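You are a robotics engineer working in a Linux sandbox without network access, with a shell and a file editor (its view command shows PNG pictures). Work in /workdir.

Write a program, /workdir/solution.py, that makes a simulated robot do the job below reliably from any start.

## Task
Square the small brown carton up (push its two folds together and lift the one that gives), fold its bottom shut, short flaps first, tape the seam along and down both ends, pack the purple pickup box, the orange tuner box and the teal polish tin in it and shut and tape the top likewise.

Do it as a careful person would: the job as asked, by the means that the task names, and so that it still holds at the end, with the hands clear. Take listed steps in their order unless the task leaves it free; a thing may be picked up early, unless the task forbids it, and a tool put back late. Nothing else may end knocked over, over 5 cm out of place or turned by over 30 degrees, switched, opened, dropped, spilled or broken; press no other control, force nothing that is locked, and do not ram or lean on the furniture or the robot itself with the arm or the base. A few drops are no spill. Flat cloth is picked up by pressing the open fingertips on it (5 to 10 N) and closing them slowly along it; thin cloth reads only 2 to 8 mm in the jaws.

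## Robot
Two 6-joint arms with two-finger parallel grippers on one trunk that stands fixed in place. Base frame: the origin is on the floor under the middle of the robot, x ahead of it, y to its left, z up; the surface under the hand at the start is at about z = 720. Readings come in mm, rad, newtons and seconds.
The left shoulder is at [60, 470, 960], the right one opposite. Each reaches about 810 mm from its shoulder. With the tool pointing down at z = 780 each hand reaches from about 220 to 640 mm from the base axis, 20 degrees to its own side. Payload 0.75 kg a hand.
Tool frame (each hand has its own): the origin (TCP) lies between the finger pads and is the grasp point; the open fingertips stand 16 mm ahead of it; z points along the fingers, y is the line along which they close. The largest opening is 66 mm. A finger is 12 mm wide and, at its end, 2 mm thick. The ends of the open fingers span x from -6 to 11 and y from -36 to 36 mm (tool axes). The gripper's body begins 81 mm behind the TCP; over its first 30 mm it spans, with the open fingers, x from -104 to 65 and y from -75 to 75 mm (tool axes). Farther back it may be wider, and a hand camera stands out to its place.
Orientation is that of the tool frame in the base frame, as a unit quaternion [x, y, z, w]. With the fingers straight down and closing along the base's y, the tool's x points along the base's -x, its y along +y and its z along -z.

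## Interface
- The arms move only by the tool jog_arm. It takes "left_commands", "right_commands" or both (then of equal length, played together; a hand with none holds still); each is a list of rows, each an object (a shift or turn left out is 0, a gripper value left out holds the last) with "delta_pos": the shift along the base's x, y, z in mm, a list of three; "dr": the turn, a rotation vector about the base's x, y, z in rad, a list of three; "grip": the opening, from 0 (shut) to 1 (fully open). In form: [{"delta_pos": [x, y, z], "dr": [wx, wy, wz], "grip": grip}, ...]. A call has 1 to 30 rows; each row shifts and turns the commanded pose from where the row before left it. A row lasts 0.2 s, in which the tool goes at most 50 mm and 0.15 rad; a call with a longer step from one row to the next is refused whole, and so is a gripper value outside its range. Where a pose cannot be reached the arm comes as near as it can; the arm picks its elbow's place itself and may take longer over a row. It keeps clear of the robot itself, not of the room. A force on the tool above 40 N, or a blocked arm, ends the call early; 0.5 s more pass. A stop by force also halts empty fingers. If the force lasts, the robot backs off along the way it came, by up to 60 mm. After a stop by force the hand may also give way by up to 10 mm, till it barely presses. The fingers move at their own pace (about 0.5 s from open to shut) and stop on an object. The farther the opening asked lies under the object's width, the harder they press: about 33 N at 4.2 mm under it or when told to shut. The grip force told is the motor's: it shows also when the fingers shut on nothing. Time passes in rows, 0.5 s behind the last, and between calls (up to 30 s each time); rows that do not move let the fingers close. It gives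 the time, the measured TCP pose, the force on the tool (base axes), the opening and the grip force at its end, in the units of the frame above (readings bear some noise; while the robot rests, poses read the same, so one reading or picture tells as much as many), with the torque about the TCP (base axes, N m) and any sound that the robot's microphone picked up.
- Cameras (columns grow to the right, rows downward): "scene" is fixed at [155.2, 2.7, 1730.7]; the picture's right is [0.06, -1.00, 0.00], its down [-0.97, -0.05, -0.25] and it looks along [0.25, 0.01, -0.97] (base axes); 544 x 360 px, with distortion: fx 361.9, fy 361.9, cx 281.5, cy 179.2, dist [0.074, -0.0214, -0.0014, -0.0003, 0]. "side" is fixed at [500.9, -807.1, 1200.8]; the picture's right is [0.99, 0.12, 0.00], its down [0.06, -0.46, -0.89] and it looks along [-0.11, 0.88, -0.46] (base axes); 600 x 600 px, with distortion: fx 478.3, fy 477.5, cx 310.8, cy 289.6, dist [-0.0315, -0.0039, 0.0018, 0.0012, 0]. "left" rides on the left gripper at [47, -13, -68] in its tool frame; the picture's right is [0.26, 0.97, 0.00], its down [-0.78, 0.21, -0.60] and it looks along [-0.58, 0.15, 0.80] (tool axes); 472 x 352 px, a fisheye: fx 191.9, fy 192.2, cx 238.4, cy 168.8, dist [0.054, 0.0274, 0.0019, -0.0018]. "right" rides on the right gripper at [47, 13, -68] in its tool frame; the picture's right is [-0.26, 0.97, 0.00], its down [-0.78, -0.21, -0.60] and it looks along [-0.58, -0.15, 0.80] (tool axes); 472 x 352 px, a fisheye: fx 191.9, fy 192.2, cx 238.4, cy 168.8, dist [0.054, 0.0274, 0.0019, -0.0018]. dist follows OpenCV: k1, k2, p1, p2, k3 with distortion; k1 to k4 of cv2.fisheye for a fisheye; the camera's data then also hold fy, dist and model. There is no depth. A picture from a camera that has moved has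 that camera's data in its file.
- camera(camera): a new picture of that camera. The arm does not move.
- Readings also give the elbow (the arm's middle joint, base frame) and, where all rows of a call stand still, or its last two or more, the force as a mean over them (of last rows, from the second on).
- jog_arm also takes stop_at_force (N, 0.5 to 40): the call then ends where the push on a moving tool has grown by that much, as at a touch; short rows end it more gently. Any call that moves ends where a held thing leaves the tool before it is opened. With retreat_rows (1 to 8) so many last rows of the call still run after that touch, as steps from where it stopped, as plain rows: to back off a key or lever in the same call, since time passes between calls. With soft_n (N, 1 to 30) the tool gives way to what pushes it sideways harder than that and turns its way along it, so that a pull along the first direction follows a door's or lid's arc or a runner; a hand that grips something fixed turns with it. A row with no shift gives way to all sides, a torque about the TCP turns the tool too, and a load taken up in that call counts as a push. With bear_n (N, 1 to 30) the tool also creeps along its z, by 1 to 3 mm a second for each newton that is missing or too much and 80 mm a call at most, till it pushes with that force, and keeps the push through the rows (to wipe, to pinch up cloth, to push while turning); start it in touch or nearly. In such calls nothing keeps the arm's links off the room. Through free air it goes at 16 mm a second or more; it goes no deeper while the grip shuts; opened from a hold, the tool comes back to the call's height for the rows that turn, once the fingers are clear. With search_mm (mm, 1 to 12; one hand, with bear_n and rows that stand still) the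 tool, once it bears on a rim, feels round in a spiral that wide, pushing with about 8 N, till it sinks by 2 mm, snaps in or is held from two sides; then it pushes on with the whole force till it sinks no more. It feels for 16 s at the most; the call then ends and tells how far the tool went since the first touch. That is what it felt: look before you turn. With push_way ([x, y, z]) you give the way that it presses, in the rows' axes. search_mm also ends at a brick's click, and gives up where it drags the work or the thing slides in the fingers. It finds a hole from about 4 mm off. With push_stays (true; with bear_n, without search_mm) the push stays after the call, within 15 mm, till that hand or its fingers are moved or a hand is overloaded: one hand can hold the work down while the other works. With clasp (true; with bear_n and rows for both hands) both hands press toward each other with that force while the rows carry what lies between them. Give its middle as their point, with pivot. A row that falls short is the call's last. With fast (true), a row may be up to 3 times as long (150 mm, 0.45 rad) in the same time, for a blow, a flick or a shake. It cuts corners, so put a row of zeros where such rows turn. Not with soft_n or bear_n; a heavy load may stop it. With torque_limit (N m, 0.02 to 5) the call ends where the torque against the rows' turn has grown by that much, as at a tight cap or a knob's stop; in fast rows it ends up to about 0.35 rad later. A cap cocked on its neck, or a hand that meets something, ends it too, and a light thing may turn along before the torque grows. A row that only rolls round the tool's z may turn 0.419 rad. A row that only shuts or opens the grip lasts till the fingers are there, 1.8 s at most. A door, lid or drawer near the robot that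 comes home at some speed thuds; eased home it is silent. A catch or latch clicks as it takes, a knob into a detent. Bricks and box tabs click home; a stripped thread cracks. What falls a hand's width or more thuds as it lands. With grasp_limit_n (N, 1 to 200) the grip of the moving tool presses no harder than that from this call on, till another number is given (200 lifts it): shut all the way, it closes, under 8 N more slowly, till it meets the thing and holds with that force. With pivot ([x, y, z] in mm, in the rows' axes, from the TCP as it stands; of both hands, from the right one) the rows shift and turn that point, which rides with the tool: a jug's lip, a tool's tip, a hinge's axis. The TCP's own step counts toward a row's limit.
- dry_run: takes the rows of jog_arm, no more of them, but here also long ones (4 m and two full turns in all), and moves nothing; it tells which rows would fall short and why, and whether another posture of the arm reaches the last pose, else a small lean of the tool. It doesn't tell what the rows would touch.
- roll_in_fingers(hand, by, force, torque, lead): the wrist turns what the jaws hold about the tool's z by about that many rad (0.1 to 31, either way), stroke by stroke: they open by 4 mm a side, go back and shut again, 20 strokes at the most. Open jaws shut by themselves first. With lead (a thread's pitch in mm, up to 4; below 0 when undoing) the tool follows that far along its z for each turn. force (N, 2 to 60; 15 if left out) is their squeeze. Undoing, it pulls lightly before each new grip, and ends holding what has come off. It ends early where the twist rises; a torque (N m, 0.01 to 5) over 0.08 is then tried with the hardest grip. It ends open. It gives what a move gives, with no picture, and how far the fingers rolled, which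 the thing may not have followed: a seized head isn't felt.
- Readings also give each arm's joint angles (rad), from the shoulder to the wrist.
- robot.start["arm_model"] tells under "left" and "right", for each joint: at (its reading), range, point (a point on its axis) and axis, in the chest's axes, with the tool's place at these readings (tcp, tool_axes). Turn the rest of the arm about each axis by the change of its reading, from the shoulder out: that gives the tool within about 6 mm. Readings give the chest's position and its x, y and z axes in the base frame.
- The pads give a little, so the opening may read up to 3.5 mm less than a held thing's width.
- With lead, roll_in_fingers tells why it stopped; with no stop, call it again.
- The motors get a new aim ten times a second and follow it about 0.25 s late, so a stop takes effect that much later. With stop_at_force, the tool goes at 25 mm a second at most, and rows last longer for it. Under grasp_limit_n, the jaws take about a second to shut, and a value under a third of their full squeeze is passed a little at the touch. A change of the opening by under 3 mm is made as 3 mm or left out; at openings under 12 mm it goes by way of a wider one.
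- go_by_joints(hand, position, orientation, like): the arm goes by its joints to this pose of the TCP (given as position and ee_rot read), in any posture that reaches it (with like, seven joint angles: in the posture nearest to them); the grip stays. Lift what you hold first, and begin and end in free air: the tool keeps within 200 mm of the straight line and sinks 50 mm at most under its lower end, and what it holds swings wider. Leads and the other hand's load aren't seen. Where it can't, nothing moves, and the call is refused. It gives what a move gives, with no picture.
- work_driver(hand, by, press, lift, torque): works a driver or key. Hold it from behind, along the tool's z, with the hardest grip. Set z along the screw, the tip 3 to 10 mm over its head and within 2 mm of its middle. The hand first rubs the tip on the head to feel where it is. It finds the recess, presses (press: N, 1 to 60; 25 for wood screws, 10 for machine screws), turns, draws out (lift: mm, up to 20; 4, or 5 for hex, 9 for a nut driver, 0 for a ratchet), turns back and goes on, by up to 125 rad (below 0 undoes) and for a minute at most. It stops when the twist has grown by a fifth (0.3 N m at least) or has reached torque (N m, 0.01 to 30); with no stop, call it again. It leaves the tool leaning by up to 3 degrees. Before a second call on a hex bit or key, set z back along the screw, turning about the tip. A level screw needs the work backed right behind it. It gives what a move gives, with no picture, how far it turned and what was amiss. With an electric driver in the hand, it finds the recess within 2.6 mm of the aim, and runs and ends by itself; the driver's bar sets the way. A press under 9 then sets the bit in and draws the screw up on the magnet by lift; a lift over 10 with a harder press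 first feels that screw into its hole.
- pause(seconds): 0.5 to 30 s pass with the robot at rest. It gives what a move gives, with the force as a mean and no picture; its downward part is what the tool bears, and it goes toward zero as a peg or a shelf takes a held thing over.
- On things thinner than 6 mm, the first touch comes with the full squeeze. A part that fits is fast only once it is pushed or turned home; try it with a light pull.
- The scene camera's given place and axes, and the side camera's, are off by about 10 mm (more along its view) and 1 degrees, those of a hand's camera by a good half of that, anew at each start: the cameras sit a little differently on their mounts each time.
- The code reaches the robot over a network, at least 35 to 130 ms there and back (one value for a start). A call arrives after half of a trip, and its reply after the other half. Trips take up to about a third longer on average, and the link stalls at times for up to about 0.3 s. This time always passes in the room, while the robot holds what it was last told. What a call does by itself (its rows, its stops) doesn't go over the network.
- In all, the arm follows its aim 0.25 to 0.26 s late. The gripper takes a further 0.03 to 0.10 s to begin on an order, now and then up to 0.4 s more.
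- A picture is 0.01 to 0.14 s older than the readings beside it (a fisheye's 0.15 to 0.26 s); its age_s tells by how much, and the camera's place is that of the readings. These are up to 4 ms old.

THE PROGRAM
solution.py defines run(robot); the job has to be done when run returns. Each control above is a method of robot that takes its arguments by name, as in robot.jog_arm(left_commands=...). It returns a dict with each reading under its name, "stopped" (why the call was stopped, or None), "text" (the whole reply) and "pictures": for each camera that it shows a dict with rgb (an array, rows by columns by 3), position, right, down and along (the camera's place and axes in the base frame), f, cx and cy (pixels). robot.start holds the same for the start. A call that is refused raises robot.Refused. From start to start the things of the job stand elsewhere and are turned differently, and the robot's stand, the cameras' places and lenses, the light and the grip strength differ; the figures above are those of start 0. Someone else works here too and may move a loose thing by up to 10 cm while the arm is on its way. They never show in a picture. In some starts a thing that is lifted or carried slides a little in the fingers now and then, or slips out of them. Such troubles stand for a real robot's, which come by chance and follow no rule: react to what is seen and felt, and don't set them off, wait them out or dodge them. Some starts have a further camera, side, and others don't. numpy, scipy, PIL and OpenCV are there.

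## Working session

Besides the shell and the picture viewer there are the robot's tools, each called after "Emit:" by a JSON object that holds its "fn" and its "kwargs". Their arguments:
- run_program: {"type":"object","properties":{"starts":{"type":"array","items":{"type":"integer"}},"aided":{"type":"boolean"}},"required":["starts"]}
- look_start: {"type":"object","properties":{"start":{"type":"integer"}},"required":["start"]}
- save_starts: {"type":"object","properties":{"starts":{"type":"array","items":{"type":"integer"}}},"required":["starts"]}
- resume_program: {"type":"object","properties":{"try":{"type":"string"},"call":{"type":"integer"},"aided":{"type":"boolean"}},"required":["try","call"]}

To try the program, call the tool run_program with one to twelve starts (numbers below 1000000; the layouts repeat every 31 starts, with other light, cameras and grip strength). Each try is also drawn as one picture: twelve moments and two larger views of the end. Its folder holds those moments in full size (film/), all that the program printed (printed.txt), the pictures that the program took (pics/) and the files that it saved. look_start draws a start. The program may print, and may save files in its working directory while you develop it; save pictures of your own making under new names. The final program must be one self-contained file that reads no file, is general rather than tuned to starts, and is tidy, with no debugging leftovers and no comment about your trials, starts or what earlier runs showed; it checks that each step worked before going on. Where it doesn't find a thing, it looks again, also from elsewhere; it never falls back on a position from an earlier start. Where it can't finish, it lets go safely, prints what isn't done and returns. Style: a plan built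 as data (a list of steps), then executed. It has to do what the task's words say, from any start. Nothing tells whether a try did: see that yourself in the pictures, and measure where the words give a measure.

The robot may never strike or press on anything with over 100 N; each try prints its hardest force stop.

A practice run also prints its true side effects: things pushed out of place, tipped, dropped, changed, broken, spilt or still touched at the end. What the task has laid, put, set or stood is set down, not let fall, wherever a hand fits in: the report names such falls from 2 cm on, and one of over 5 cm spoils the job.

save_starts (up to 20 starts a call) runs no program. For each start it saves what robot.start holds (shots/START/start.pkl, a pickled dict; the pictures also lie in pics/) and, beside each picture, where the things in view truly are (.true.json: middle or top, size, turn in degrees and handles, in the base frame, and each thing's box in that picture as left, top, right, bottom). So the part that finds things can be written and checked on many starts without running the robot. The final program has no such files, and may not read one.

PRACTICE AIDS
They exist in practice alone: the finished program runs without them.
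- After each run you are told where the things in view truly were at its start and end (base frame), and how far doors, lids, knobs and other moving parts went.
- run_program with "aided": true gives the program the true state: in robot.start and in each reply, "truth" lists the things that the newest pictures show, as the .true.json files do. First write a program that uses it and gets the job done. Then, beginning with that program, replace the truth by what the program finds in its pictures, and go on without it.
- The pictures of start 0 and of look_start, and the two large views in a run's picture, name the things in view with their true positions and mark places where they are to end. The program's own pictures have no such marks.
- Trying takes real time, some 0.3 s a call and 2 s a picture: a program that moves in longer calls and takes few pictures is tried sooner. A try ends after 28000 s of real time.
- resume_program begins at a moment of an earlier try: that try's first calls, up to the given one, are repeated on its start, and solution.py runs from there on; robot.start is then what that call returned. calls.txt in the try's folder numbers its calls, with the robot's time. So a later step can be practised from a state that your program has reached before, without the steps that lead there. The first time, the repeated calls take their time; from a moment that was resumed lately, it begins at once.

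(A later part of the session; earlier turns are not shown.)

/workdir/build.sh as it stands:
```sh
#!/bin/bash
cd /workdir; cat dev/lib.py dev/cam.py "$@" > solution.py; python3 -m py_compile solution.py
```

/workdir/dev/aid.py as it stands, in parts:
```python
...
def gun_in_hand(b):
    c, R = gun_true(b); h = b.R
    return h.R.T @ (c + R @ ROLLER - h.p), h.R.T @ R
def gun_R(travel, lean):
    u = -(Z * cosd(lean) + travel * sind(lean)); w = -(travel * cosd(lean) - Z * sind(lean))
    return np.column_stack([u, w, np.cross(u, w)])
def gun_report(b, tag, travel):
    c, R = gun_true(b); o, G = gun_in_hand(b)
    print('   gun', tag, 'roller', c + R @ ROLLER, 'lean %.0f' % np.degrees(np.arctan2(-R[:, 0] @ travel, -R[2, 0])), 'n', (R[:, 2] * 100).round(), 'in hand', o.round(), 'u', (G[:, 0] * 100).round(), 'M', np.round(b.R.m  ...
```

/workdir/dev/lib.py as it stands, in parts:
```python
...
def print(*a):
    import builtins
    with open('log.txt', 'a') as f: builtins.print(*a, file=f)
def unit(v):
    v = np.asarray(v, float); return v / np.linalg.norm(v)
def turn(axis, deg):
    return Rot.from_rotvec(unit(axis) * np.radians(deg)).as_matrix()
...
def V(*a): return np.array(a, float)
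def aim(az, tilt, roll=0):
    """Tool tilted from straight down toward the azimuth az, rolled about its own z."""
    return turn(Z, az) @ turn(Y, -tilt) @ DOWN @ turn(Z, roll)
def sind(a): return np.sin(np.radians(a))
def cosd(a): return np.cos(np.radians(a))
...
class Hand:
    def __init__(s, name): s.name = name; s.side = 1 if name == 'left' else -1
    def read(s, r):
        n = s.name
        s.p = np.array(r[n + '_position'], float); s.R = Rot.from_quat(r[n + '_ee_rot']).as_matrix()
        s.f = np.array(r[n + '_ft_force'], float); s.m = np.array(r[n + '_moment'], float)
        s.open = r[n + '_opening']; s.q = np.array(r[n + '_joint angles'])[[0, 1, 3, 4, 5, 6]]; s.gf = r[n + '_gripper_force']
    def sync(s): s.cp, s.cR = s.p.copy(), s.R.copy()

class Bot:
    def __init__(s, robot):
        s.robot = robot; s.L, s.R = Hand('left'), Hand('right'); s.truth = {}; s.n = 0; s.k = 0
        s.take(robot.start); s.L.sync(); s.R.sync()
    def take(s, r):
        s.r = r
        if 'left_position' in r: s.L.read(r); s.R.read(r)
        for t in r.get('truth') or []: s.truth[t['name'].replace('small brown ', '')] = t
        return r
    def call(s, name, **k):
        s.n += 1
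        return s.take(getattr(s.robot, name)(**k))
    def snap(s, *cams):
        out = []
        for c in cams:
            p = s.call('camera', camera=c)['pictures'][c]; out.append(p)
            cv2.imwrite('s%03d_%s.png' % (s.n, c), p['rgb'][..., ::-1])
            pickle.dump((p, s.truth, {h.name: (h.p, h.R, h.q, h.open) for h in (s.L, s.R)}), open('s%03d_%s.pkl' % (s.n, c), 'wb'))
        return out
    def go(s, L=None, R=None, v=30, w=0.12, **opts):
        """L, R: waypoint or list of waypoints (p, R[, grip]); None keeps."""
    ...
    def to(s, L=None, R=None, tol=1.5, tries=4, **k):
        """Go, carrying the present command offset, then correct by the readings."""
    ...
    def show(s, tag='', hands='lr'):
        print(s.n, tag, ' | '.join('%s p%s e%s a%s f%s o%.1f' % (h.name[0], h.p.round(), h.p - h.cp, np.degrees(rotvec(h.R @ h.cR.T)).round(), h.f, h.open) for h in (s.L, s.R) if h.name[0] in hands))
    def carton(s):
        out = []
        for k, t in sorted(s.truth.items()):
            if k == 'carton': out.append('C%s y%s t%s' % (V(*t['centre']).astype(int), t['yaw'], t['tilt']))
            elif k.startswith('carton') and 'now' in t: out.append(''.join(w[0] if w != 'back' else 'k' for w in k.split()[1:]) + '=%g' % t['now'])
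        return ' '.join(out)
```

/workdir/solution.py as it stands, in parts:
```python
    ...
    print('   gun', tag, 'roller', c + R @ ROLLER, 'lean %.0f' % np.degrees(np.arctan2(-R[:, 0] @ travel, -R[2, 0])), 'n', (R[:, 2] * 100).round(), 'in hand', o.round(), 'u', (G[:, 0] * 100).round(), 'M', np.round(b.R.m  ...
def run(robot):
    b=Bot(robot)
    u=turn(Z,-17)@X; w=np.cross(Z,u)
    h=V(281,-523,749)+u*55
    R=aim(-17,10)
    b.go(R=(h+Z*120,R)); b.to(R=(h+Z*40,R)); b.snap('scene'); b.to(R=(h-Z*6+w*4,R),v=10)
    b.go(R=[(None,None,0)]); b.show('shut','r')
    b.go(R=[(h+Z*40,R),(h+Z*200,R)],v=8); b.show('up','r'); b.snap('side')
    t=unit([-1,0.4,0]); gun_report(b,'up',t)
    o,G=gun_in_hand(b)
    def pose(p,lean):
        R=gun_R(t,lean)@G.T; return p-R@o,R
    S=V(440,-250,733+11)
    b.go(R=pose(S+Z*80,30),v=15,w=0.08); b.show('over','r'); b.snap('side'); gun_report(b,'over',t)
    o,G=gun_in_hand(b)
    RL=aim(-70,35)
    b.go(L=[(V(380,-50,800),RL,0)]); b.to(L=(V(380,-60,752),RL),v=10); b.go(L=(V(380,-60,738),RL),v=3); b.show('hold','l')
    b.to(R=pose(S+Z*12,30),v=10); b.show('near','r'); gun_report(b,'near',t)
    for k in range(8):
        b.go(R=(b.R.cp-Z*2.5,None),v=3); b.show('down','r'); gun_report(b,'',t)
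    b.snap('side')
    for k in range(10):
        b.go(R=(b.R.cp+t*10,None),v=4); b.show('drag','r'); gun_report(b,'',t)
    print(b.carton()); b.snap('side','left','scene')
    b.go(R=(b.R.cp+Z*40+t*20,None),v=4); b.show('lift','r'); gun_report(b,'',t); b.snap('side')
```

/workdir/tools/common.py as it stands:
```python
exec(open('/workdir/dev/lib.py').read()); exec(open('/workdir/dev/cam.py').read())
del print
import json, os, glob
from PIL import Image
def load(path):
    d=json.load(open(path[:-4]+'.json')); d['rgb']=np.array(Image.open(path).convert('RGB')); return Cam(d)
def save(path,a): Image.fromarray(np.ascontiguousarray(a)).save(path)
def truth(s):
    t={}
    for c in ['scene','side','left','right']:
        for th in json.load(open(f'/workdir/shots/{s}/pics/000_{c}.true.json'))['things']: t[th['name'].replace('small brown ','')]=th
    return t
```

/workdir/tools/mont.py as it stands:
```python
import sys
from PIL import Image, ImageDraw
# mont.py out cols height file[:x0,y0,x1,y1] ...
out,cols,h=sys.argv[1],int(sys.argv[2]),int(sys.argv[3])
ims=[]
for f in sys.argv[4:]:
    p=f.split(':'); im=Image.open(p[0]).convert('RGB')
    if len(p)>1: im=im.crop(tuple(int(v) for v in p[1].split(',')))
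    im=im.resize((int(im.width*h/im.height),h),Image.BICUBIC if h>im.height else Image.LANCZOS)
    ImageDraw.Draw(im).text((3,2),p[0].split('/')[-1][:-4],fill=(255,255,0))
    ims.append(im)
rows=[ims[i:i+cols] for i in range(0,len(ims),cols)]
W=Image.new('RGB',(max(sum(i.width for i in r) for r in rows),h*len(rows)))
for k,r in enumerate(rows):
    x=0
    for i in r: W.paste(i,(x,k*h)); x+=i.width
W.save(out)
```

View /workdir/view/a.png

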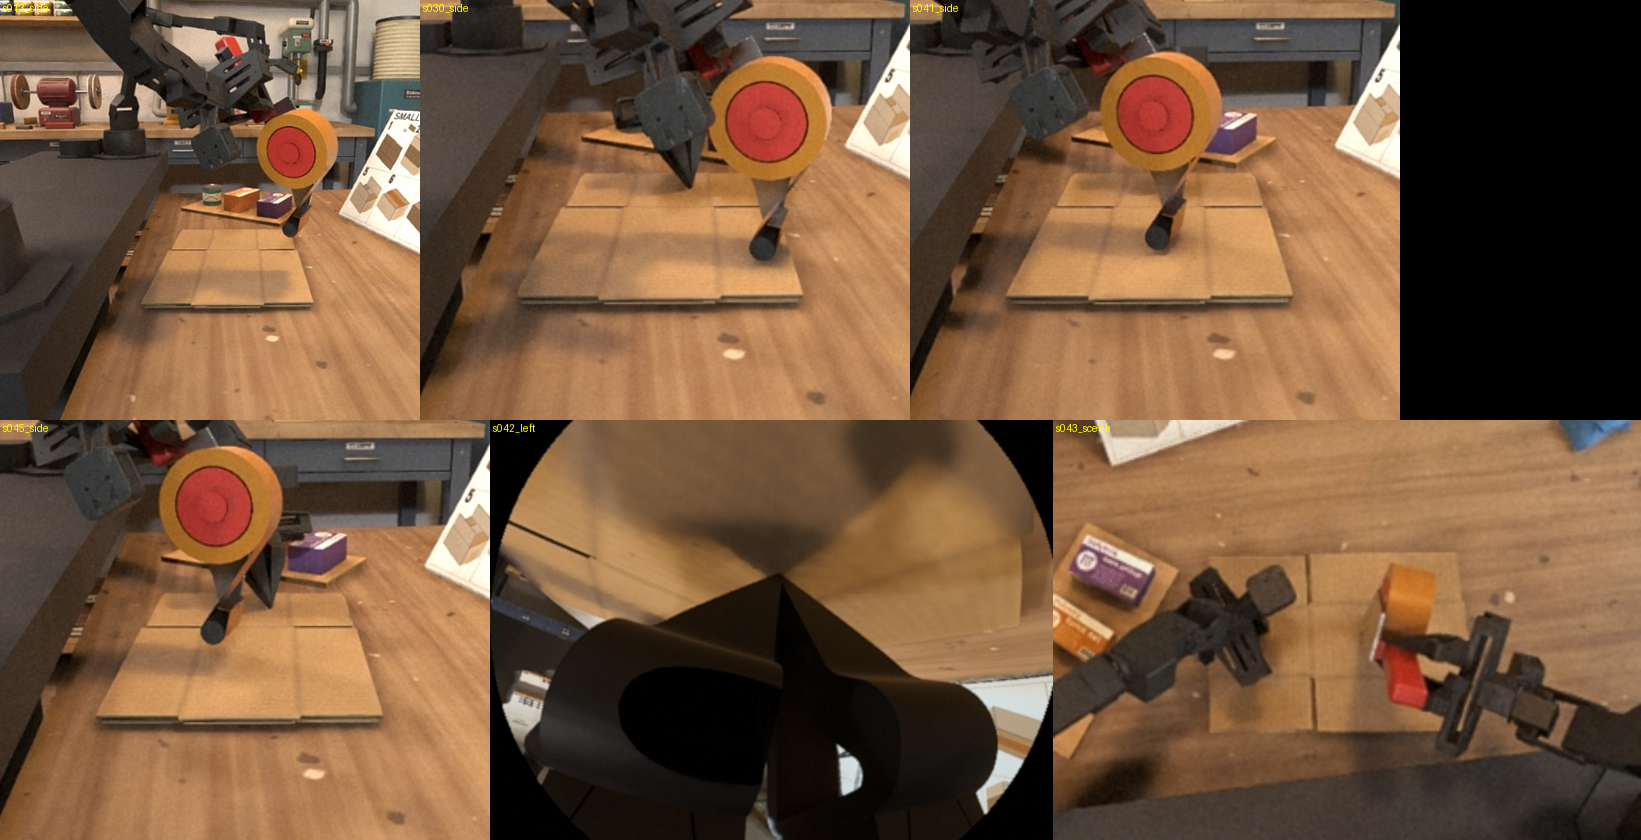

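```bash
cd /workdir; python3 - <<'E'
s=open('dev/lib.py').read()
s=s.replace("""        s.take(robot.start); s.L.sync(); s.R.sync()
""","""        s.take(robot.start); s.L.sync(); s.R.sync(); s.hist = {}; s.mem = {}
        if resume:
            import glob, os
            s.n = resume[1]; f = glob.glob('/workdir/runs/%03d_*/state.pkl' % resume[0])
            if f:
                s.hist = {k: v for k, v in pickle.load(open(f[0], 'rb')).items() if k <= s.n}
                st = pickle.loads(s.hist[s.n])
                for h in (s.L, s.R): h.__dict__.update(st[h.name])
                s.truth = {**st['truth'], **s.truth}; s.mem = st['mem']
    def keep(s):
        s.hist[s.n] = pickle.dumps({'left': s.L.__dict__, 'right': s.R.__dict__, 'truth': s.truth, 'mem': s.mem})
    def done(s):
        s.keep(); pickle.dump(s.hist, open('state.pkl', 'wb'))
""")
s=s.replace("def __init__(s, robot):","def __init__(s, robot, resume=None):")
s=s.replace("        s.n += 1\n        return","        s.keep(); s.n += 1\n        return")
s+='''
def run(robot):
    b = Bot(robot, globals().get('RESUME'))
    try: main(b)
    except Exception:
        import traceback; print(traceback.format_exc())
    finally: b.done()
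'''
open('dev/lib.py','w').write(s)
E
cat > dev/e.py <<'E'
RESUME=(8,29)
def main(b):
    t=unit([-1,0.4,0]); b.snap('side')
    for k in range(4):
        b.go(R=(b.R.cp-Z*2.5,None),v=3); b.show('down','r'); gun_report(b,'',t)
    b.snap('side')
    for k in range(8):
        b.go(R=(b.R.cp+t*10,None),v=4); b.show('drag','r'); gun_report(b,'',t)
    print(b.carton()); b.snap('side','scene')
    b.go(R=(b.R.cp+Z*50+t*20,None),v=4); b.show('lift','r'); gun_report(b,'',t); b.snap('side')
    b.go(R=(b.R.cp+Z*30,None),v=4); b.show('lift','r'); gun_report(b,'',t); b.snap('side')
E
./build.sh dev/aid.py dev/e.py; cat > tools/last.sh <<'E'
#!/bin/bash
# prints the newest run folder
ls -d /workdir/runs/* | tail -1
E
chmod +x tools/last.sh
```

```text
(no output)
```

Emit:
{"fn": "resume_program", "kwargs": {"try": "runs/008_start8", "call": 29, "aided": true}}

```text
start 8: the program ran to its end; ended at 65 s after 20 calls; force stops 0; side effects: order carton left is still touched; tape gun is still touched; picture: runs/009_start8/film.png
truly, at the start (base frame, mm): small brown carton middle [357.0, -88.0, 722.0], turned -96.0 degrees; purple pickup box middle [477.0, 131.0, 749.0], turned -122.0 degrees; small brown carton inside top [313.0, -84.0, 793.0], turned -96.0 degrees; orange tuner box middle [399.0, 186.0, 751.0], turned -129.0 degrees; teal polish tin middle [322.0, 241.0, 754.0], turned -125.0 degrees; order board middle [399.0, 186.0, 724.0], turned -125.0 degrees; small brown carton left wall middle [361.0, -53.0, 728.0], turned to 2.0 degrees (shut 90.0, open 0.0); small brown carton left bottom flap middle [279.0, -45.0, 728.0], turned to 0.0 degrees (shut 90.0, open 0.0); small brown carton front bottom flap middle [271.0, -79.0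, 722.0], turned to 0.0 degrees (shut 90.0, open 0.0); small brown carton left top flap middle [443.0, -62.0, 728.0], turned to 0.0 degrees (shut 90.0, open 0.0); small brown carton front top flap middle [443.0, -98.0, 722.0], turned to 0.0 degrees (shut 90.0, open 0.0); small brown carton back wall middle [342.0, -227.0, 731.0], turned to 178.0 degrees (shut 90.0, open 0.0); small brown carton back bottom flap middle [256.0, -218.0, 731.0], turned to 0.0 degrees (shut 90.0, open 0.0); small brown carton back top flap middle [428.0, -237.0, 731.0], turned to 0.0 degrees (shut 90.0, open 0.0); small brown carton right wall middle [338.0, -263.0, 724.0], turned to 2.0 degrees (shut 90.0, open 0.0); small brown carton right bottom flap middle [256.0, -254.0, 724.0], turned to -0.0 degrees (shut 90.0, open 0.0)
truly, at the end (base frame, mm): small brown carton middle [358.0, -90.0, 722.0], turned -96.0 degrees; purple pickup box middle [477.0, 131.0, 749.0], turned -122.0 degrees; small brown carton inside top [314.0, -85.0, 793.0], turned -96.0 degrees; orange tuner box middle [399.0, 186.0, 751.0], turned -129.0 degrees; teal polish tin middle [322.0, 241.0, 754.0], turned -125.0 degrees; small brown carton left wall middle [362.0, -55.0, 728.0], turned to 2.0 degrees (shut 90.0, open 0.0); small brown carton left top flap middle [444.0, -64.0, 728.0], turned to 0.0 degrees (shut 90.0, open 0.0); red tape gun middle [319.0, -205.0, 948.0], turned -27.0 degrees; small brown carton front top flap middle [444.0, -100.0, 722.0], turned to 0.0 degrees (shut 90.0, open 0.0); small brown carton left bottom flap middle [280.0, -46.0, 728.0], turned to 0.0 degrees (shut 90.0, open 0.0); small brown carton front bottom flap middle [272.0, -80.0, 722.0], turned to 0.0 degrees (shut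 90.0, open 0.0); small brown carton back wall middle [342.0, -229.0, 731.0], turned to 178.0 degrees (shut 90.0, open 0.0); small brown carton back top flap middle [428.0, -239.0, 730.0], turned to 0.5 degrees (shut 90.0, open 0.0); small brown carton back bottom flap middle [257.0, -220.0, 731.0], turned to 0.0 degrees (shut 90.0, open 0.0); small brown carton right wall middle [339.0, -264.0, 724.0], turned to 2.0 degrees (shut 90.0, open 0.0); small brown carton right top flap middle [421.0, -273.0, 724.0], turned to -0.1 degrees (shut 90.0, open 0.0)
truly, parts that move: small brown carton left wall turns from 90 (shut) to 0 (open) degrees: 2 at the start, 2 to 2 on the way, 2 at the end; small brown carton left bottom flap turns from 90 (shut) to 0 (open) degrees: 0 at the start, 0 to 0 on the way, 0 at the end; small brown carton front bottom flap turns from 90 (shut) to 0 (open) degrees: 0 at the start, 0 to 0 on the way, 0 at the end; small brown carton left top flap turns from 90 (shut) to 0 (open) degrees: 0 at the start, 0 to 0 on the way, 0 at the end; small brown carton front top flap turns from 90 (shut) to 0 (open) degrees: 0 at the start, 0 to 0 on the way, 0 at the end; small brown carton back wall turns from 90 (shut) to 0 (open) degrees: 178 at the start, 178 to 178 on the way, 178 at the end; small brown carton back bottom flap turns from 90 (shut) to 0 (open) degrees: 0 at the start, 0 to 0 on the way, 0 at the end; small brown carton back top flap turns from 90 (shut) to 0 (open) degrees: 0 at the start, 0 to 0.6 on the way, 0.5 at the end
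```

```bash
cd /workdir; R=$(tools/last.sh); echo $R; cat $R/log.txt; F=($R/s*_side.png); python3 tools/mont.py view/a.png 2 420 ${F[1]}:100,200,450,500 ${F[2]}:100,200,450,500 ${F[3]}:100,200,450,500 ${F[4]}:100,200,450,500
```

```text
/workdir/runs/009_start8
31 down r p[ 382. -207.  918.] e[0.6 0.3 1.2] a[-0. -1.  0.] f[-0.1  0.1  1.3] o21.9
   gun  roller [ 440.4 -252.2  741.8] lean 30 n [-38. -92.   2.] in hand [-175.  -41.   65.] u [-90.  -7.  42.] M [-5.  8.  0.]
32 down r p[ 383. -206.  917.] e[1.3 0.8 2.7] a[-0. -1.  1.] f[-0.8 -0.7  3.1] o21.9
   gun  roller [ 445.4 -253.6  742.4] lean 31 n [-37. -93.   2.] in hand [-176.  -39.   64.] u [-91.  -7.  42.] M [-16.  -6.  -6.]
33 down r p[ 383. -206.  916.] e[1.5 1.2 4.8] a[-0. -2.  1.] f[0.2 0.2 2.7] o21.9
   gun  roller [ 446.1 -252.4  742.5] lean 31 n [-36. -93.   2.] in hand [-175.  -39.   64.] u [-91.  -7.  42.] M [-19.  -2.  -4.]
34 down r p[ 383. -205.  915.] e[1.7 1.9 6.2] a[-0. -3.  1.] f[-2.1 -0.7  6.1] o21.9
   gun  roller [ 446.4 -251.1  741.6] lean 31 n [-36. -93.   2.] in hand [-175.  -42.   64.] u [-91.  -8.  42.] M [-27. -22.  -3.]
36 drag r p[ 379. -204.  914.] e[ 6.9 -0.6  4.9] a[-1. -3.  1.] f[3.2 0.5 2. ] o21.9
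   gun  roller [ 446.9 -251.4  741.4] lean 33 n [-37. -93.   1.] in hand [-176.  -41.   64.] u [-91.  -7.  42.] M [ -8. -55.   8.]
37 drag r p[ 370. -200.  914.] e[ 6.8 -0.4  5.1] a[-1. -3.  1.] f[2.9 0.5 2.7] o21.9
   gun  roller [ 438.7 -247.9  741.6] lean 33 n [-36. -93.   2.] in hand [-176.  -39.   65.] u [-91.  -6.  42.] M [ -6. -57.   4.]
38 drag r p[ 360. -196.  915.] e[ 6.7 -0.   5.8] a[-1. -3.  1.] f[3.2 0.4 2.5] o21.9
   gun  roller [ 428.8 -243.9  742.6] lean 33 n [-37. -93.   1.] in hand [-176.  -40.   64.] u [-91.  -6.  42.] M [ -6. -58.  11.]
39 drag r p[ 352. -192.  914.] e[ 7.5 -0.4  5.4] a[-1. -4.  1.] f[3.2 0.5 2.8] o21.9
   gun  roller [ 421.6 -240.4  741.8] lean 34 n [-36. -93.   2.] in hand [-176.  -40.   65.] u [-91.  -6.  42.] M [-18. -63.   1.]
40 drag r p[ 342. -188.  915.] e[6.7 0.7 5.9] a[-1. -4.  1.] f[3.6 1.  3.1] o21.9
   gun  roller [ 409.7 -234.1  742.5] lean 33 n [-35. -93.   1.] in hand [-175.  -42.   65.] u [-90.  -7.  42.] M [ -5. -60.   5.]
41 drag r p[ 332. -185.  916.] e[6.7 0.1 6.5] a[-1. -4.  1.] f[3.4 1.3 2.8] o21.9
   gun  roller [ 400.5 -232.1  742.6] lean 33 n [-36. -93.   2.] in hand [-176.  -41.   64.] u [-91.  -7.  41.] M [ -6. -61.   8.]
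42 drag r p[ 324. -181.  916.] e[7.2 0.2 6.7] a[-1. -4.  1.] f[2.8 0.1 3.3] o21.9
   gun  roller [ 392.6 -228.4  742.8] lean 34 n [-36. -93.   2.] in hand [-176.  -42.   65.] u [-91.  -7.  41.] M [-15. -63.   7.]
43 drag r p[ 313. -177.  916.] e[5.7 0.5 7.2] a[-1. -4.  1.] f[2.3 1.6 2.6] o21.9
   gun  roller [ 380.7 -223.4  742.5] lean 33 n [-36. -93.   1.] in hand [-176.  -41.   65.] u [-91.  -7.  42.] M [ -3. -59.   8.]
C[358 -90 722] y-96.0 t0 kbf=0 ktf=0.5 kw=178 fbf=0 ftf=0 lbf=0 ltf=0 lw=2 rbf=-0 rtf=-0.1 rw=2
46 lift r p[ 288. -176.  947.] e[ -0.2  -6.1 -11.8] a[-1.  0. -0.] f[ 1.   0.5 -7.6] o21.9
   gun  roller [ 338.  -222.4  768.3] lean 28 n [-37. -93.   5.] in hand [-173.  -47.   66.] u [-90.  -9.  42.] M [15. 13.  7.]
48 lift r p[ 288. -174.  977.] e[ -0.6  -4.5 -12.2] a[-1.  1. -0.] f[ 0.6  1.7 -6.6] o21.9
   gun  roller [ 335.5 -219.8  798.1] lean 28 n [-36. -93.   5.] in hand [-172.  -48.   66.] u [-90.  -9.  43.] M [16. 14.  3.]
```

View /workdir/view/a.png

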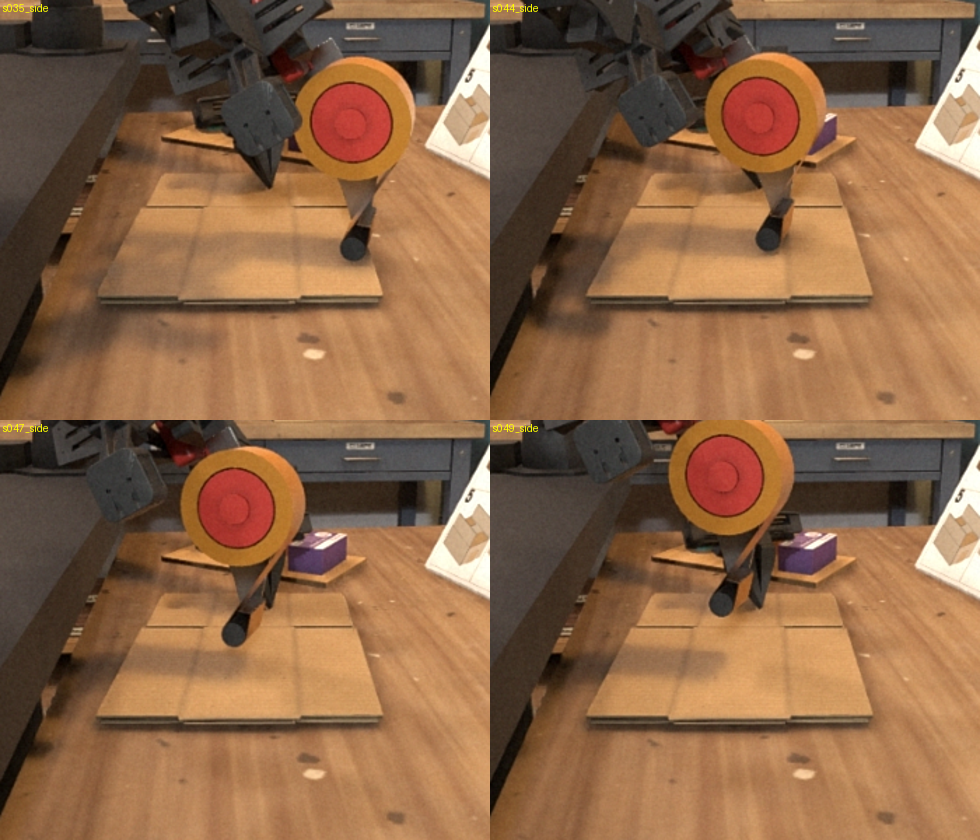

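```bash
cd /workdir; cat > dev/e.py <<'E'
RESUME=(8,29)
def main(b):
    t=unit([-1,0.4,0]); b.snap('side')
    o,G=gun_in_hand(b)
    def pose(p,lean):
        R=gun_R(t,lean)@G.T; return p-R@o,R
    S=V(430,-250,742)
    b.go(R=(b.R.cp-Z*24,None),v=4); b.show('down','r'); gun_report(b,'',t); b.call('pause',seconds=2)
    b.go(R=(b.R.cp+t*60,None),v=4); b.show('drag','r'); gun_report(b,'',t)
    b.go(R=(b.R.cp+Z*60+t*20,None),v=8); b.show('lift','r'); gun_report(b,'',t); b.snap('side')
    for lean in (0,-28,60):
        o,G=gun_in_hand(b)
        b.go(R=pose(S+Z*30,lean),v=15); b.to(R=pose(S+Z*6,lean),v=10,tries=2); 
        b.go(R=(b.R.cp-Z*26,None),v=4); b.show('down','r'); gun_report(b,'',t); b.snap('side')
        b.go(R=(b.R.cp+t*60,None),v=6); b.show('drag','r'); gun_report(b,'',t)
        b.go(R=(b.R.cp+Z*60+t*20,None),v=8); b.show('lift','r'); gun_report(b,'',t); b.snap('side')
E
./build.sh dev/aid.py dev/e.py
```

```text
(no output)
```

Emit:
{"fn": "resume_program", "kwargs": {"try": "runs/008_start8", "call": 29, "aided": true}}

```text
start 8: the program ran to its end; ended at 90 s after 30 calls; force stops 0; side effects: order carton left is still touched; tape gun is still touched; picture: runs/010_start8/film.png
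truly, at the start (base frame, mm): small brown carton middle [357.0, -88.0, 722.0], turned -96.0 degrees; purple pickup box middle [477.0, 131.0, 749.0], turned -122.0 degrees; small brown carton inside top [313.0, -84.0, 793.0], turned -96.0 degrees; orange tuner box middle [399.0, 186.0, 751.0], turned -129.0 degrees; teal polish tin middle [322.0, 241.0, 754.0], turned -125.0 degrees; order board middle [399.0, 186.0, 724.0], turned -125.0 degrees; small brown carton left wall middle [361.0, -53.0, 728.0], turned to 2.0 degrees (shut 90.0, open 0.0); small brown carton left bottom flap middle [279.0, -45.0, 728.0], turned to 0.0 degrees (shut 90.0, open 0.0); small brown carton front bottom flap middle [271.0, -79.0, 722.0], turned to 0.0 degrees (shut 90.0, open 0.0); small brown carton left top flap middle [443.0, -62.0, 728.0], turned to 0.0 degrees (shut 90.0, open 0.0); small brown carton front top flap middle [443.0, -98.0, 722.0], turned to 0.0 degrees (shut 90.0, open 0.0); small brown carton back wall middle [342.0, -227.0, 731.0], turned to 178.0 degrees (shut 90.0, open 0.0); small brown carton back bottom flap middle [256.0, -218.0, 731.0], turned to 0.0 degrees (shut 90.0, open 0.0); small brown carton back top flap middle [428.0, -237.0, 731.0], turned to 0.0 degrees (shut 90.0, open 0.0); small brown carton right wall middle [338.0, -263.0, 724.0], turned to 2.0 degrees (shut 90.0, open 0.0); small brown carton right bottom flap middle [256.0, -254.0, 724.0], turned to -0.0 degrees (shut 90.0, open 0.0)
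truly, at the end (base frame, mm): purple pickup box middle [477.0, 131.0, 749.0], turned -122.0 degrees; small brown carton inside top [314.0, -85.0, 793.0], turned -96.0 degrees; orange tuner box middle [399.0, 186.0, 751.0], turned -129.0 degrees; teal polish tin middle [322.0, 241.0, 754.0], turned -125.0 degrees; small brown carton left wall middle [362.0, -55.0, 728.0], turned to 2.0 degrees (shut 90.0, open 0.0); red tape gun middle [347.0, -229.0, 862.0], turned -33.0 degrees; small brown carton left top flap middle [444.0, -65.0, 728.0], turned to 0.0 degrees (shut 90.0, open 0.0); small brown carton front top flap middle [444.0, -100.0, 722.0], turned to 0.0 degrees (shut 90.0, open 0.0); small brown carton left bottom flap middle [280.0, -46.0, 728.0], turned to 0.0 degrees (shut 90.0, open 0.0); small brown carton front bottom flap middle [272.0, -81.0, 722.0], turned to 0.0 degrees (shut 90.0, open 0.0); small brown carton back wall middle [343.0, -229.0, 731.0], turned to 178.0 degrees (shut 90.0, open 0.0); small brown carton back bottom flap middle [257.0, -220.0, 731.0], turned to 0.0 degrees (shut 90.0, open 0.0); small brown carton right wall middle [339.0, -264.0, 724.0], turned to 2.0 degrees (shut 90.0, open 0.0); small brown carton right bottom flap middle [257.0, -255.0, 724.0], turned to -0.0 degrees (shut 90.0, open 0.0); small brown carton back top flap middle [428.0, -239.0, 730.0], turned to 0.5 degrees (shut 90.0, open 0.0); small brown carton right top flap middle [421.0, -273.0, 724.0], turned to -0.1 degrees (shut 90.0, open 0.0)
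truly, parts that move: small brown carton left wall turns from 90 (shut) to 0 (open) degrees: 2 at the start, 2 to 2 on the way, 2 at the end; small brown carton left bottom flap turns from 90 (shut) to 0 (open) degrees: 0 at the start, 0 to 0 on the way, 0 at the end; small brown carton front bottom flap turns from 90 (shut) to 0 (open) degrees: 0 at the start, 0 to 0 on the way, 0 at the end; small brown carton left top flap turns from 90 (shut) to 0 (open) degrees: 0 at the start, 0 to 0 on the way, 0 at the end; small brown carton front top flap turns from 90 (shut) to 0 (open) degrees: 0 at the start, 0 to 0 on the way, 0 at the end; small brown carton back wall turns from 90 (shut) to 0 (open) degrees: 178 at the start, 178 to 178 on the way, 178 at the end; small brown carton back bottom flap turns from 90 (shut) to 0 (open) degrees: 0 at the start, 0 to 0 on the way, 0 at the end; small brown carton back top flap turns from 90 (shut) to 0 (open) degrees: 0 at the start, 0 to 0.7 on the way, 0.5 at the end
```

```bash
cd /workdir; R=$(tools/last.sh); echo $R; cat $R/log.txt; F=($R/s*_side.png); python3 tools/mont.py view/a.png 4 330 $(for f in ${F[@]:1}; do echo $f:100,200,450,500; done)
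```

```text
/workdir/runs/010_start8
31 down r p[ 386. -206.  904.] e[4.6 1.3 9.1] a[-1. -5.  2.] f[1.8 1.  7.2] o22.5
   gun  roller [ 464.6 -265.9  740.3] lean 38 n [-35. -93.   7.] in hand [-181.  -31.   55.] u [-93.  -2.  37.] M [-39. -65.  15.]
33 drag r p[ 332. -183.  902.] e[6.3 1.9 6.5] a[-1. -5.  2.] f[3.4 1.  1.9] o23.7
   gun  roller [ 419.7 -250.5  743.5] lean 42 n [-35. -93.  10.] in hand [-185.  -16.   52.] u [-93.   7.  35.] M [-19. -72.   9.]
34 lift r p[ 308. -182.  943.] e[  0.5  -5.2 -12.1] a[-1.  1. -0.] f[ 0.1  0.2 -7. ] o21.9
   gun  roller [ 356.6 -234.   764.5] lean 28 n [-38. -92.   7.] in hand [-176.  -45.   62.] u [-91.  -8.  40.] M [15. 13.  0.]
39 down r p[ 467. -244.  924.] e[ 4.6  0.5 10.4] a[ 1. -1. -1.] f[-0.9 -0.5  8.6] o21.9
   gun  roller [ 447.9 -245.3  743.4] lean 1 n [-36. -93.  -5.] in hand [-168.  -33.   61.] u [-90.  -6.  42.] M [-7. 30.  2.]
41 drag r p[ 415. -223.  925.] e[ 8.6 -0.5 11.4] a[ 2. -1. -2.] f[3.8 0.5 9.3] o21.9
   gun  roller [ 397.2 -224.5  744.1] lean 2 n [-46. -89.  -2.] in hand [-168.  -34.   59.] u [-92.  -7.  38.] M [ 6. 23.  8.]
42 lift r p[ 390. -217.  963.] e[  1.8  -2.2 -10.2] a[-0.  0. -1.] f[ 2.2  0.8 -6. ] o21.9
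   gun  roller [ 365.6 -224.6  784.8] lean 1 n [-40. -92.   2.] in hand [-166.  -34.   60.] u [-92.  -6.  40.] M [12.  9.  0.]
47 down r p[ 534. -276.  876.] e[ 0.5 -0.6  3.2] a[ 1.  2. -2.] f[-1.4  1.1  4.9] o22.2
   gun  roller [ 429.1 -238.7  745.2] lean -32 n [-43. -90.  -1.] in hand [-155.  -41.   62.] u [-90.  -9.  42.] M [17. 65.  1.]
49 drag r p[ 480. -256.  869.] e[ 2.5 -2.3 -3.7] a[ 1.  4. -3.] f[ 3.1 -0.7  1.6] o22.5
   gun  roller [ 367.1 -215.4  745.9] lean -36 n [-45. -89.   2.] in hand [-155.  -46.   60.] u [-90. -12.  41.] M [45. 78.  5.]
50 lift r p[ 461. -249.  920.] e[  1.4  -2.8 -13. ] a[-1.  0. -1.] f[ 3.5  0.7 -6.4] o21.9
   gun  roller [ 367.3 -214.1  777.9] lean -27 n [-41. -91.  -3.] in hand [-156.  -33.   68.] u [-89.  -5.  45.] M [ 7. -3.  3.]
   ? ik right margin -0.24 jump 0.24 [ 51.5  18.1 155.8 185.5  69.3 -67.4] [ 307.5 -188.2  878.3]
   ! 52 None ['right hand out of reach, approached as far as the arm can: row 13 (row 13: joint 4 at its end (1 is at the shoulder); short by 14.0 mm and 0.122 rad)']
   ? ik right margin -0.23 jump 0.06 [ 51.5  25.7 154.7 185.3  75.8 -66.7] [ 307.5 -188.2  854.3]
   ! 53 None ['right hand out of reach, approached as far as the arm can: row 1 (row 1: joint 4 at its end (1 is at the shoulder); short by 5.0 mm and 0.017 rad)']
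   ? ik right margin -0.23 jump 0.07 [ 51.5  25.7 154.7 185.3  75.8 -66.7] [ 307.5 -188.2  854.3]
   ! 54 None ['right hand out of reach, approached as far as the arm can: row 1 (row 1: joint 4 at its end (1 is at the shoulder); short by 8.0 mm and 0.035 rad)']
   ? ik right margin -0.03 jump 0.02 [ 44.3  24.4 153.8 173.9  72.  -60.2] [ 316.5 -190.9  853.1]
55 down r p[ 315. -189.  858.] e[-1.7  2.1  4.4] a[-2. -5.  2.] f[ 1.1 -2.5  4. ] o22.5
   gun  roller [ 436.4 -289.7  743.2] lean 63 n [-46. -88.  15.] in hand [-190.  -36.   28.] u [-97.  -1.  22.] M [-41. -67.  57.]
   ? ik right margin -0.36 jump 0.09 [ 62.9  24.3 156.7 192.4  74.8 -60.1] [ 260.8 -168.6  853.1]
   ! 57 None ['right hand out of reach, approached as far as the arm can: row 2 (row 2: joint 4 at its end (1 is at the shoulder); short by 8.0 mm and 0.017 rad)']
57 drag r p[ 315. -189.  858.] e[0. 0. 0.] a[0. 0. 0.] f[ 2.5 -2.   2.9] o22.2
   gun  roller [ 436.4 -289.7  743.2] lean 63 n [-46. -88.  15.] in hand [-189.  -36.   28.] u [-97.  -1.  22.] M [-37. -52.  62.]
   ? ik right margin -0.13 jump 0.04 [ 50.5   4.8 156.6 179.6  56.3 -65.7] [ 296.3 -181.4  917.5]
   ! 58 None ['right hand out of reach, approached as far as the arm can: row 4 (row 4: joint 4 at its end (1 is at the shoulder); short by 9.0 mm and 0.017 rad)']
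58 lift r p[ 310. -191.  869.] e[0. 0. 0.] a[0. 0. 0.] f[ 2.8 -1.2 -6. ] o22.2
   gun  roller [ 421.4 -288.4  744.1] lean 58 n [-45. -88.  16.] in hand [-188.  -40.   30.] u [-97.  -4.  24.] M [ -1. -15.  39.]
```

View /workdir/view/a.png

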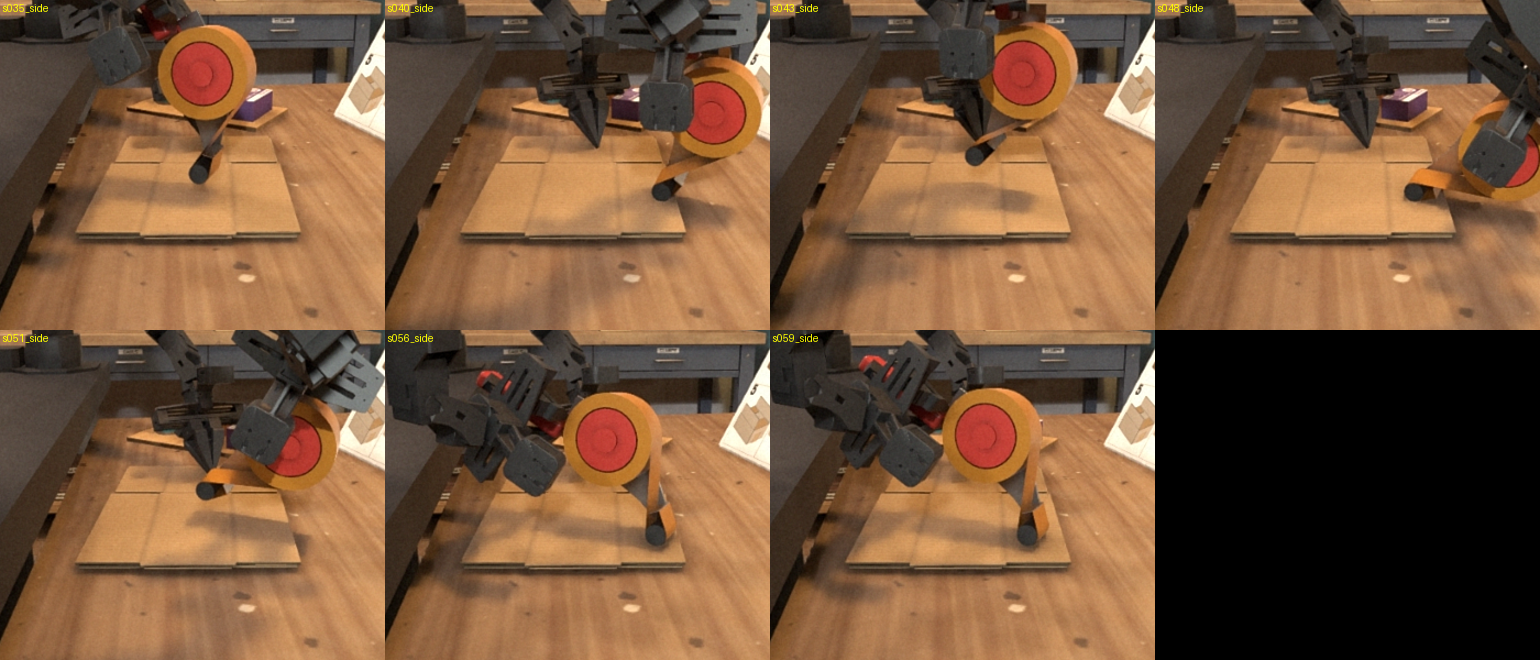

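```bash
cd /workdir
cat > dev/e.py <<'E'
def main(b):
    c=V(357,-88,720); d=turn(Z,-96)@X; a=np.cross(Z,d)
    def P(s,t,z): return c+d*s+a*t+Z*z     # s from the front wall's middle toward the right fold
    RL=aim(-96,22); RR=aim(84,55,90)
    def tl(p,R): return (p-R@V(9,0,16),R)
    def tr(p,R): return (p-R@V(2.5,-34,16),R)
    b.go(L=[tl(P(-130,0,150),RL),tl(P(-125,0,25),RL)],R=[tr(P(265,0,150),RR),tr(P(262,0,25),RR)]); b.show()
    b.to(L=tl(P(-122,0,3),RL),R=tr(P(255,0,3),RR),v=5,tol=1); b.show()
    b.to(L=tl(P(-111,0,2.5),RL),R=tr(P(243,0,2.5),RR),v=5,tol=1); b.show(); print(b.carton())
    for k in range(1,7):
        b.go(R=(b.R.cp-d*3,None),v=3); b.show(); print(b.carton())
    b.snap('side','right')
    for th in (5,10,20,30,45,60,75,90):
        r=125
        R=aim(84,55+min(th,60)/3,90)
        b.to(R=tr(P(103+r*cosd(th)+2*sind(th),0,r*sind(th)),R),v=5,tries=2); b.show(th); print(b.carton())
    b.snap('side','scene')
    b.call('pause',seconds=3)
    for th in (75,60,45,30):
        b.go(R=tr(P(105+r*cosd(th)+2*sind(th),0,r*sind(th)),R),v=5); b.show(th); print(b.carton())
    b.snap('side','scene')
E
./build.sh dev/e.py
```

```text
(no output)
```

Emit:
{"fn": "run_program", "kwargs": {"starts": [8], "aided": true}}

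```text
start 8: the program ran to its end; ended at 52 s after 42 calls; force stops 0; side effects: order carton right is still touched; picture: runs/011_start8/film.png
truly, at the start (base frame, mm): small brown carton middle [357.0, -88.0, 722.0], turned -96.0 degrees; purple pickup box middle [477.0, 131.0, 749.0], turned -122.0 degrees; small brown carton inside top [313.0, -84.0, 793.0], turned -96.0 degrees; orange tuner box middle [399.0, 186.0, 751.0], turned -129.0 degrees; teal polish tin middle [322.0, 241.0, 754.0], turned -125.0 degrees; order board middle [399.0, 186.0, 724.0], turned -125.0 degrees; small brown carton left wall middle [361.0, -53.0, 728.0], turned to 2.0 degrees (shut 90.0, open 0.0); small brown carton left bottom flap middle [279.0, -45.0, 728.0], turned to 0.0 degrees (shut 90.0, open 0.0); small brown carton front bottom flap middle [271.0, -79.0, 722.0], turned to 0.0 degrees (shut 90.0, open 0.0); small brown carton left top flap middle [443.0, -62.0, 728.0], turned to 0.0 degrees (shut 90.0, open 0.0); small brown carton front top flap middle [443.0, -98.0, 722.0], turned to 0.0 degrees (shut 90.0, open 0.0); small brown carton back wall middle [342.0, -227.0, 731.0], turned to 178.0 degrees (shut 90.0, open 0.0); small brown carton back bottom flap middle [256.0, -218.0, 731.0], turned to 0.0 degrees (shut 90.0, open 0.0); small brown carton back top flap middle [428.0, -237.0, 731.0], turned to 0.0 degrees (shut 90.0, open 0.0); small brown carton right wall middle [338.0, -263.0, 724.0], turned to 2.0 degrees (shut 90.0, open 0.0); small brown carton right bottom flap middle [256.0, -254.0, 724.0], turned to -0.0 degrees (shut 90.0, open 0.0)
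truly, at the end (base frame, mm): small brown carton middle [353.0, -130.0, 745.0], turned -98.0 degrees; purple pickup box middle [477.0, 131.0, 749.0], turned -122.0 degrees; small brown carton inside top [311.0, -108.0, 815.0], turned -98.0 degrees; orange tuner box middle [399.0, 186.0, 751.0], turned -129.0 degrees; teal polish tin middle [322.0, 241.0, 754.0], turned -125.0 degrees; small brown carton right wall middle [330.0, -299.0, 787.0], turned to 2.0 degrees (shut 90.0, open 0.0); small brown carton back wall middle [335.0, -264.0, 786.0], turned to 178.0 degrees (shut 90.0, open 0.0); small brown carton right top flap middle [411.0, -310.0, 787.0], turned to -0.0 degrees (shut 90.0, open 0.0); small brown carton back top flap middle [420.0, -275.0, 786.0], turned to 0.0 degrees (shut 90.0, open 0.0); small brown carton right bottom flap middle [248.0, -288.0, 787.0], turned to -0.0 degrees (shut 90.0, open 0.0); small brown carton left wall middle [358.0, -95.0, 744.0], turned to 2.0 degrees (shut 90.0, open 0.0); small brown carton back bottom flap middle [249.0, -252.0, 786.0], turned to 0.0 degrees (shut 90.0, open 0.0); small brown carton left bottom flap middle [276.0, -84.0, 744.0], turned to 0.0 degrees (shut 90.0, open 0.0); small brown carton left top flap middle [439.0, -106.0, 744.0], turned to 0.0 degrees (shut 90.0, open 0.0); order board middle [399.0, 186.0, 724.0], turned -125.0 degrees; small brown carton front bottom flap middle [267.0, -119.0, 745.0], turned to 0.0 degrees (shut 90.0, open 0.0)
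truly, parts that move: small brown carton left wall turns from 90 (shut) to 0 (open) degrees: 2 at the start, 2 to 2 on the way, 2 at the end; small brown carton left bottom flap turns from 90 (shut) to 0 (open) degrees: 0 at the start, 0 to 0 on the way, 0 at the end; small brown carton front bottom flap turns from 90 (shut) to 0 (open) degrees: 0 at the start, 0 to 0 on the way, 0 at the end; small brown carton left top flap turns from 90 (shut) to 0 (open) degrees: 0 at the start, 0 to 0 on the way, 0 at the end; small brown carton front top flap turns from 90 (shut) to 0 (open) degrees: 0 at the start, 0 to 0 on the way, 0 at the end; small brown carton back wall turns from 90 (shut) to 0 (open) degrees: 178 at the start, 178 to 178 on the way, 178 at the end; small brown carton back bottom flap turns from 90 (shut) to 0 (open) degrees: 0 at the start, 0 to 0 on the way, 0 at the end; small brown carton back top flap turns from 90 (shut) to 0 (open) degrees: 0 at the start, 0 to 0 on the way, 0 at the end
```

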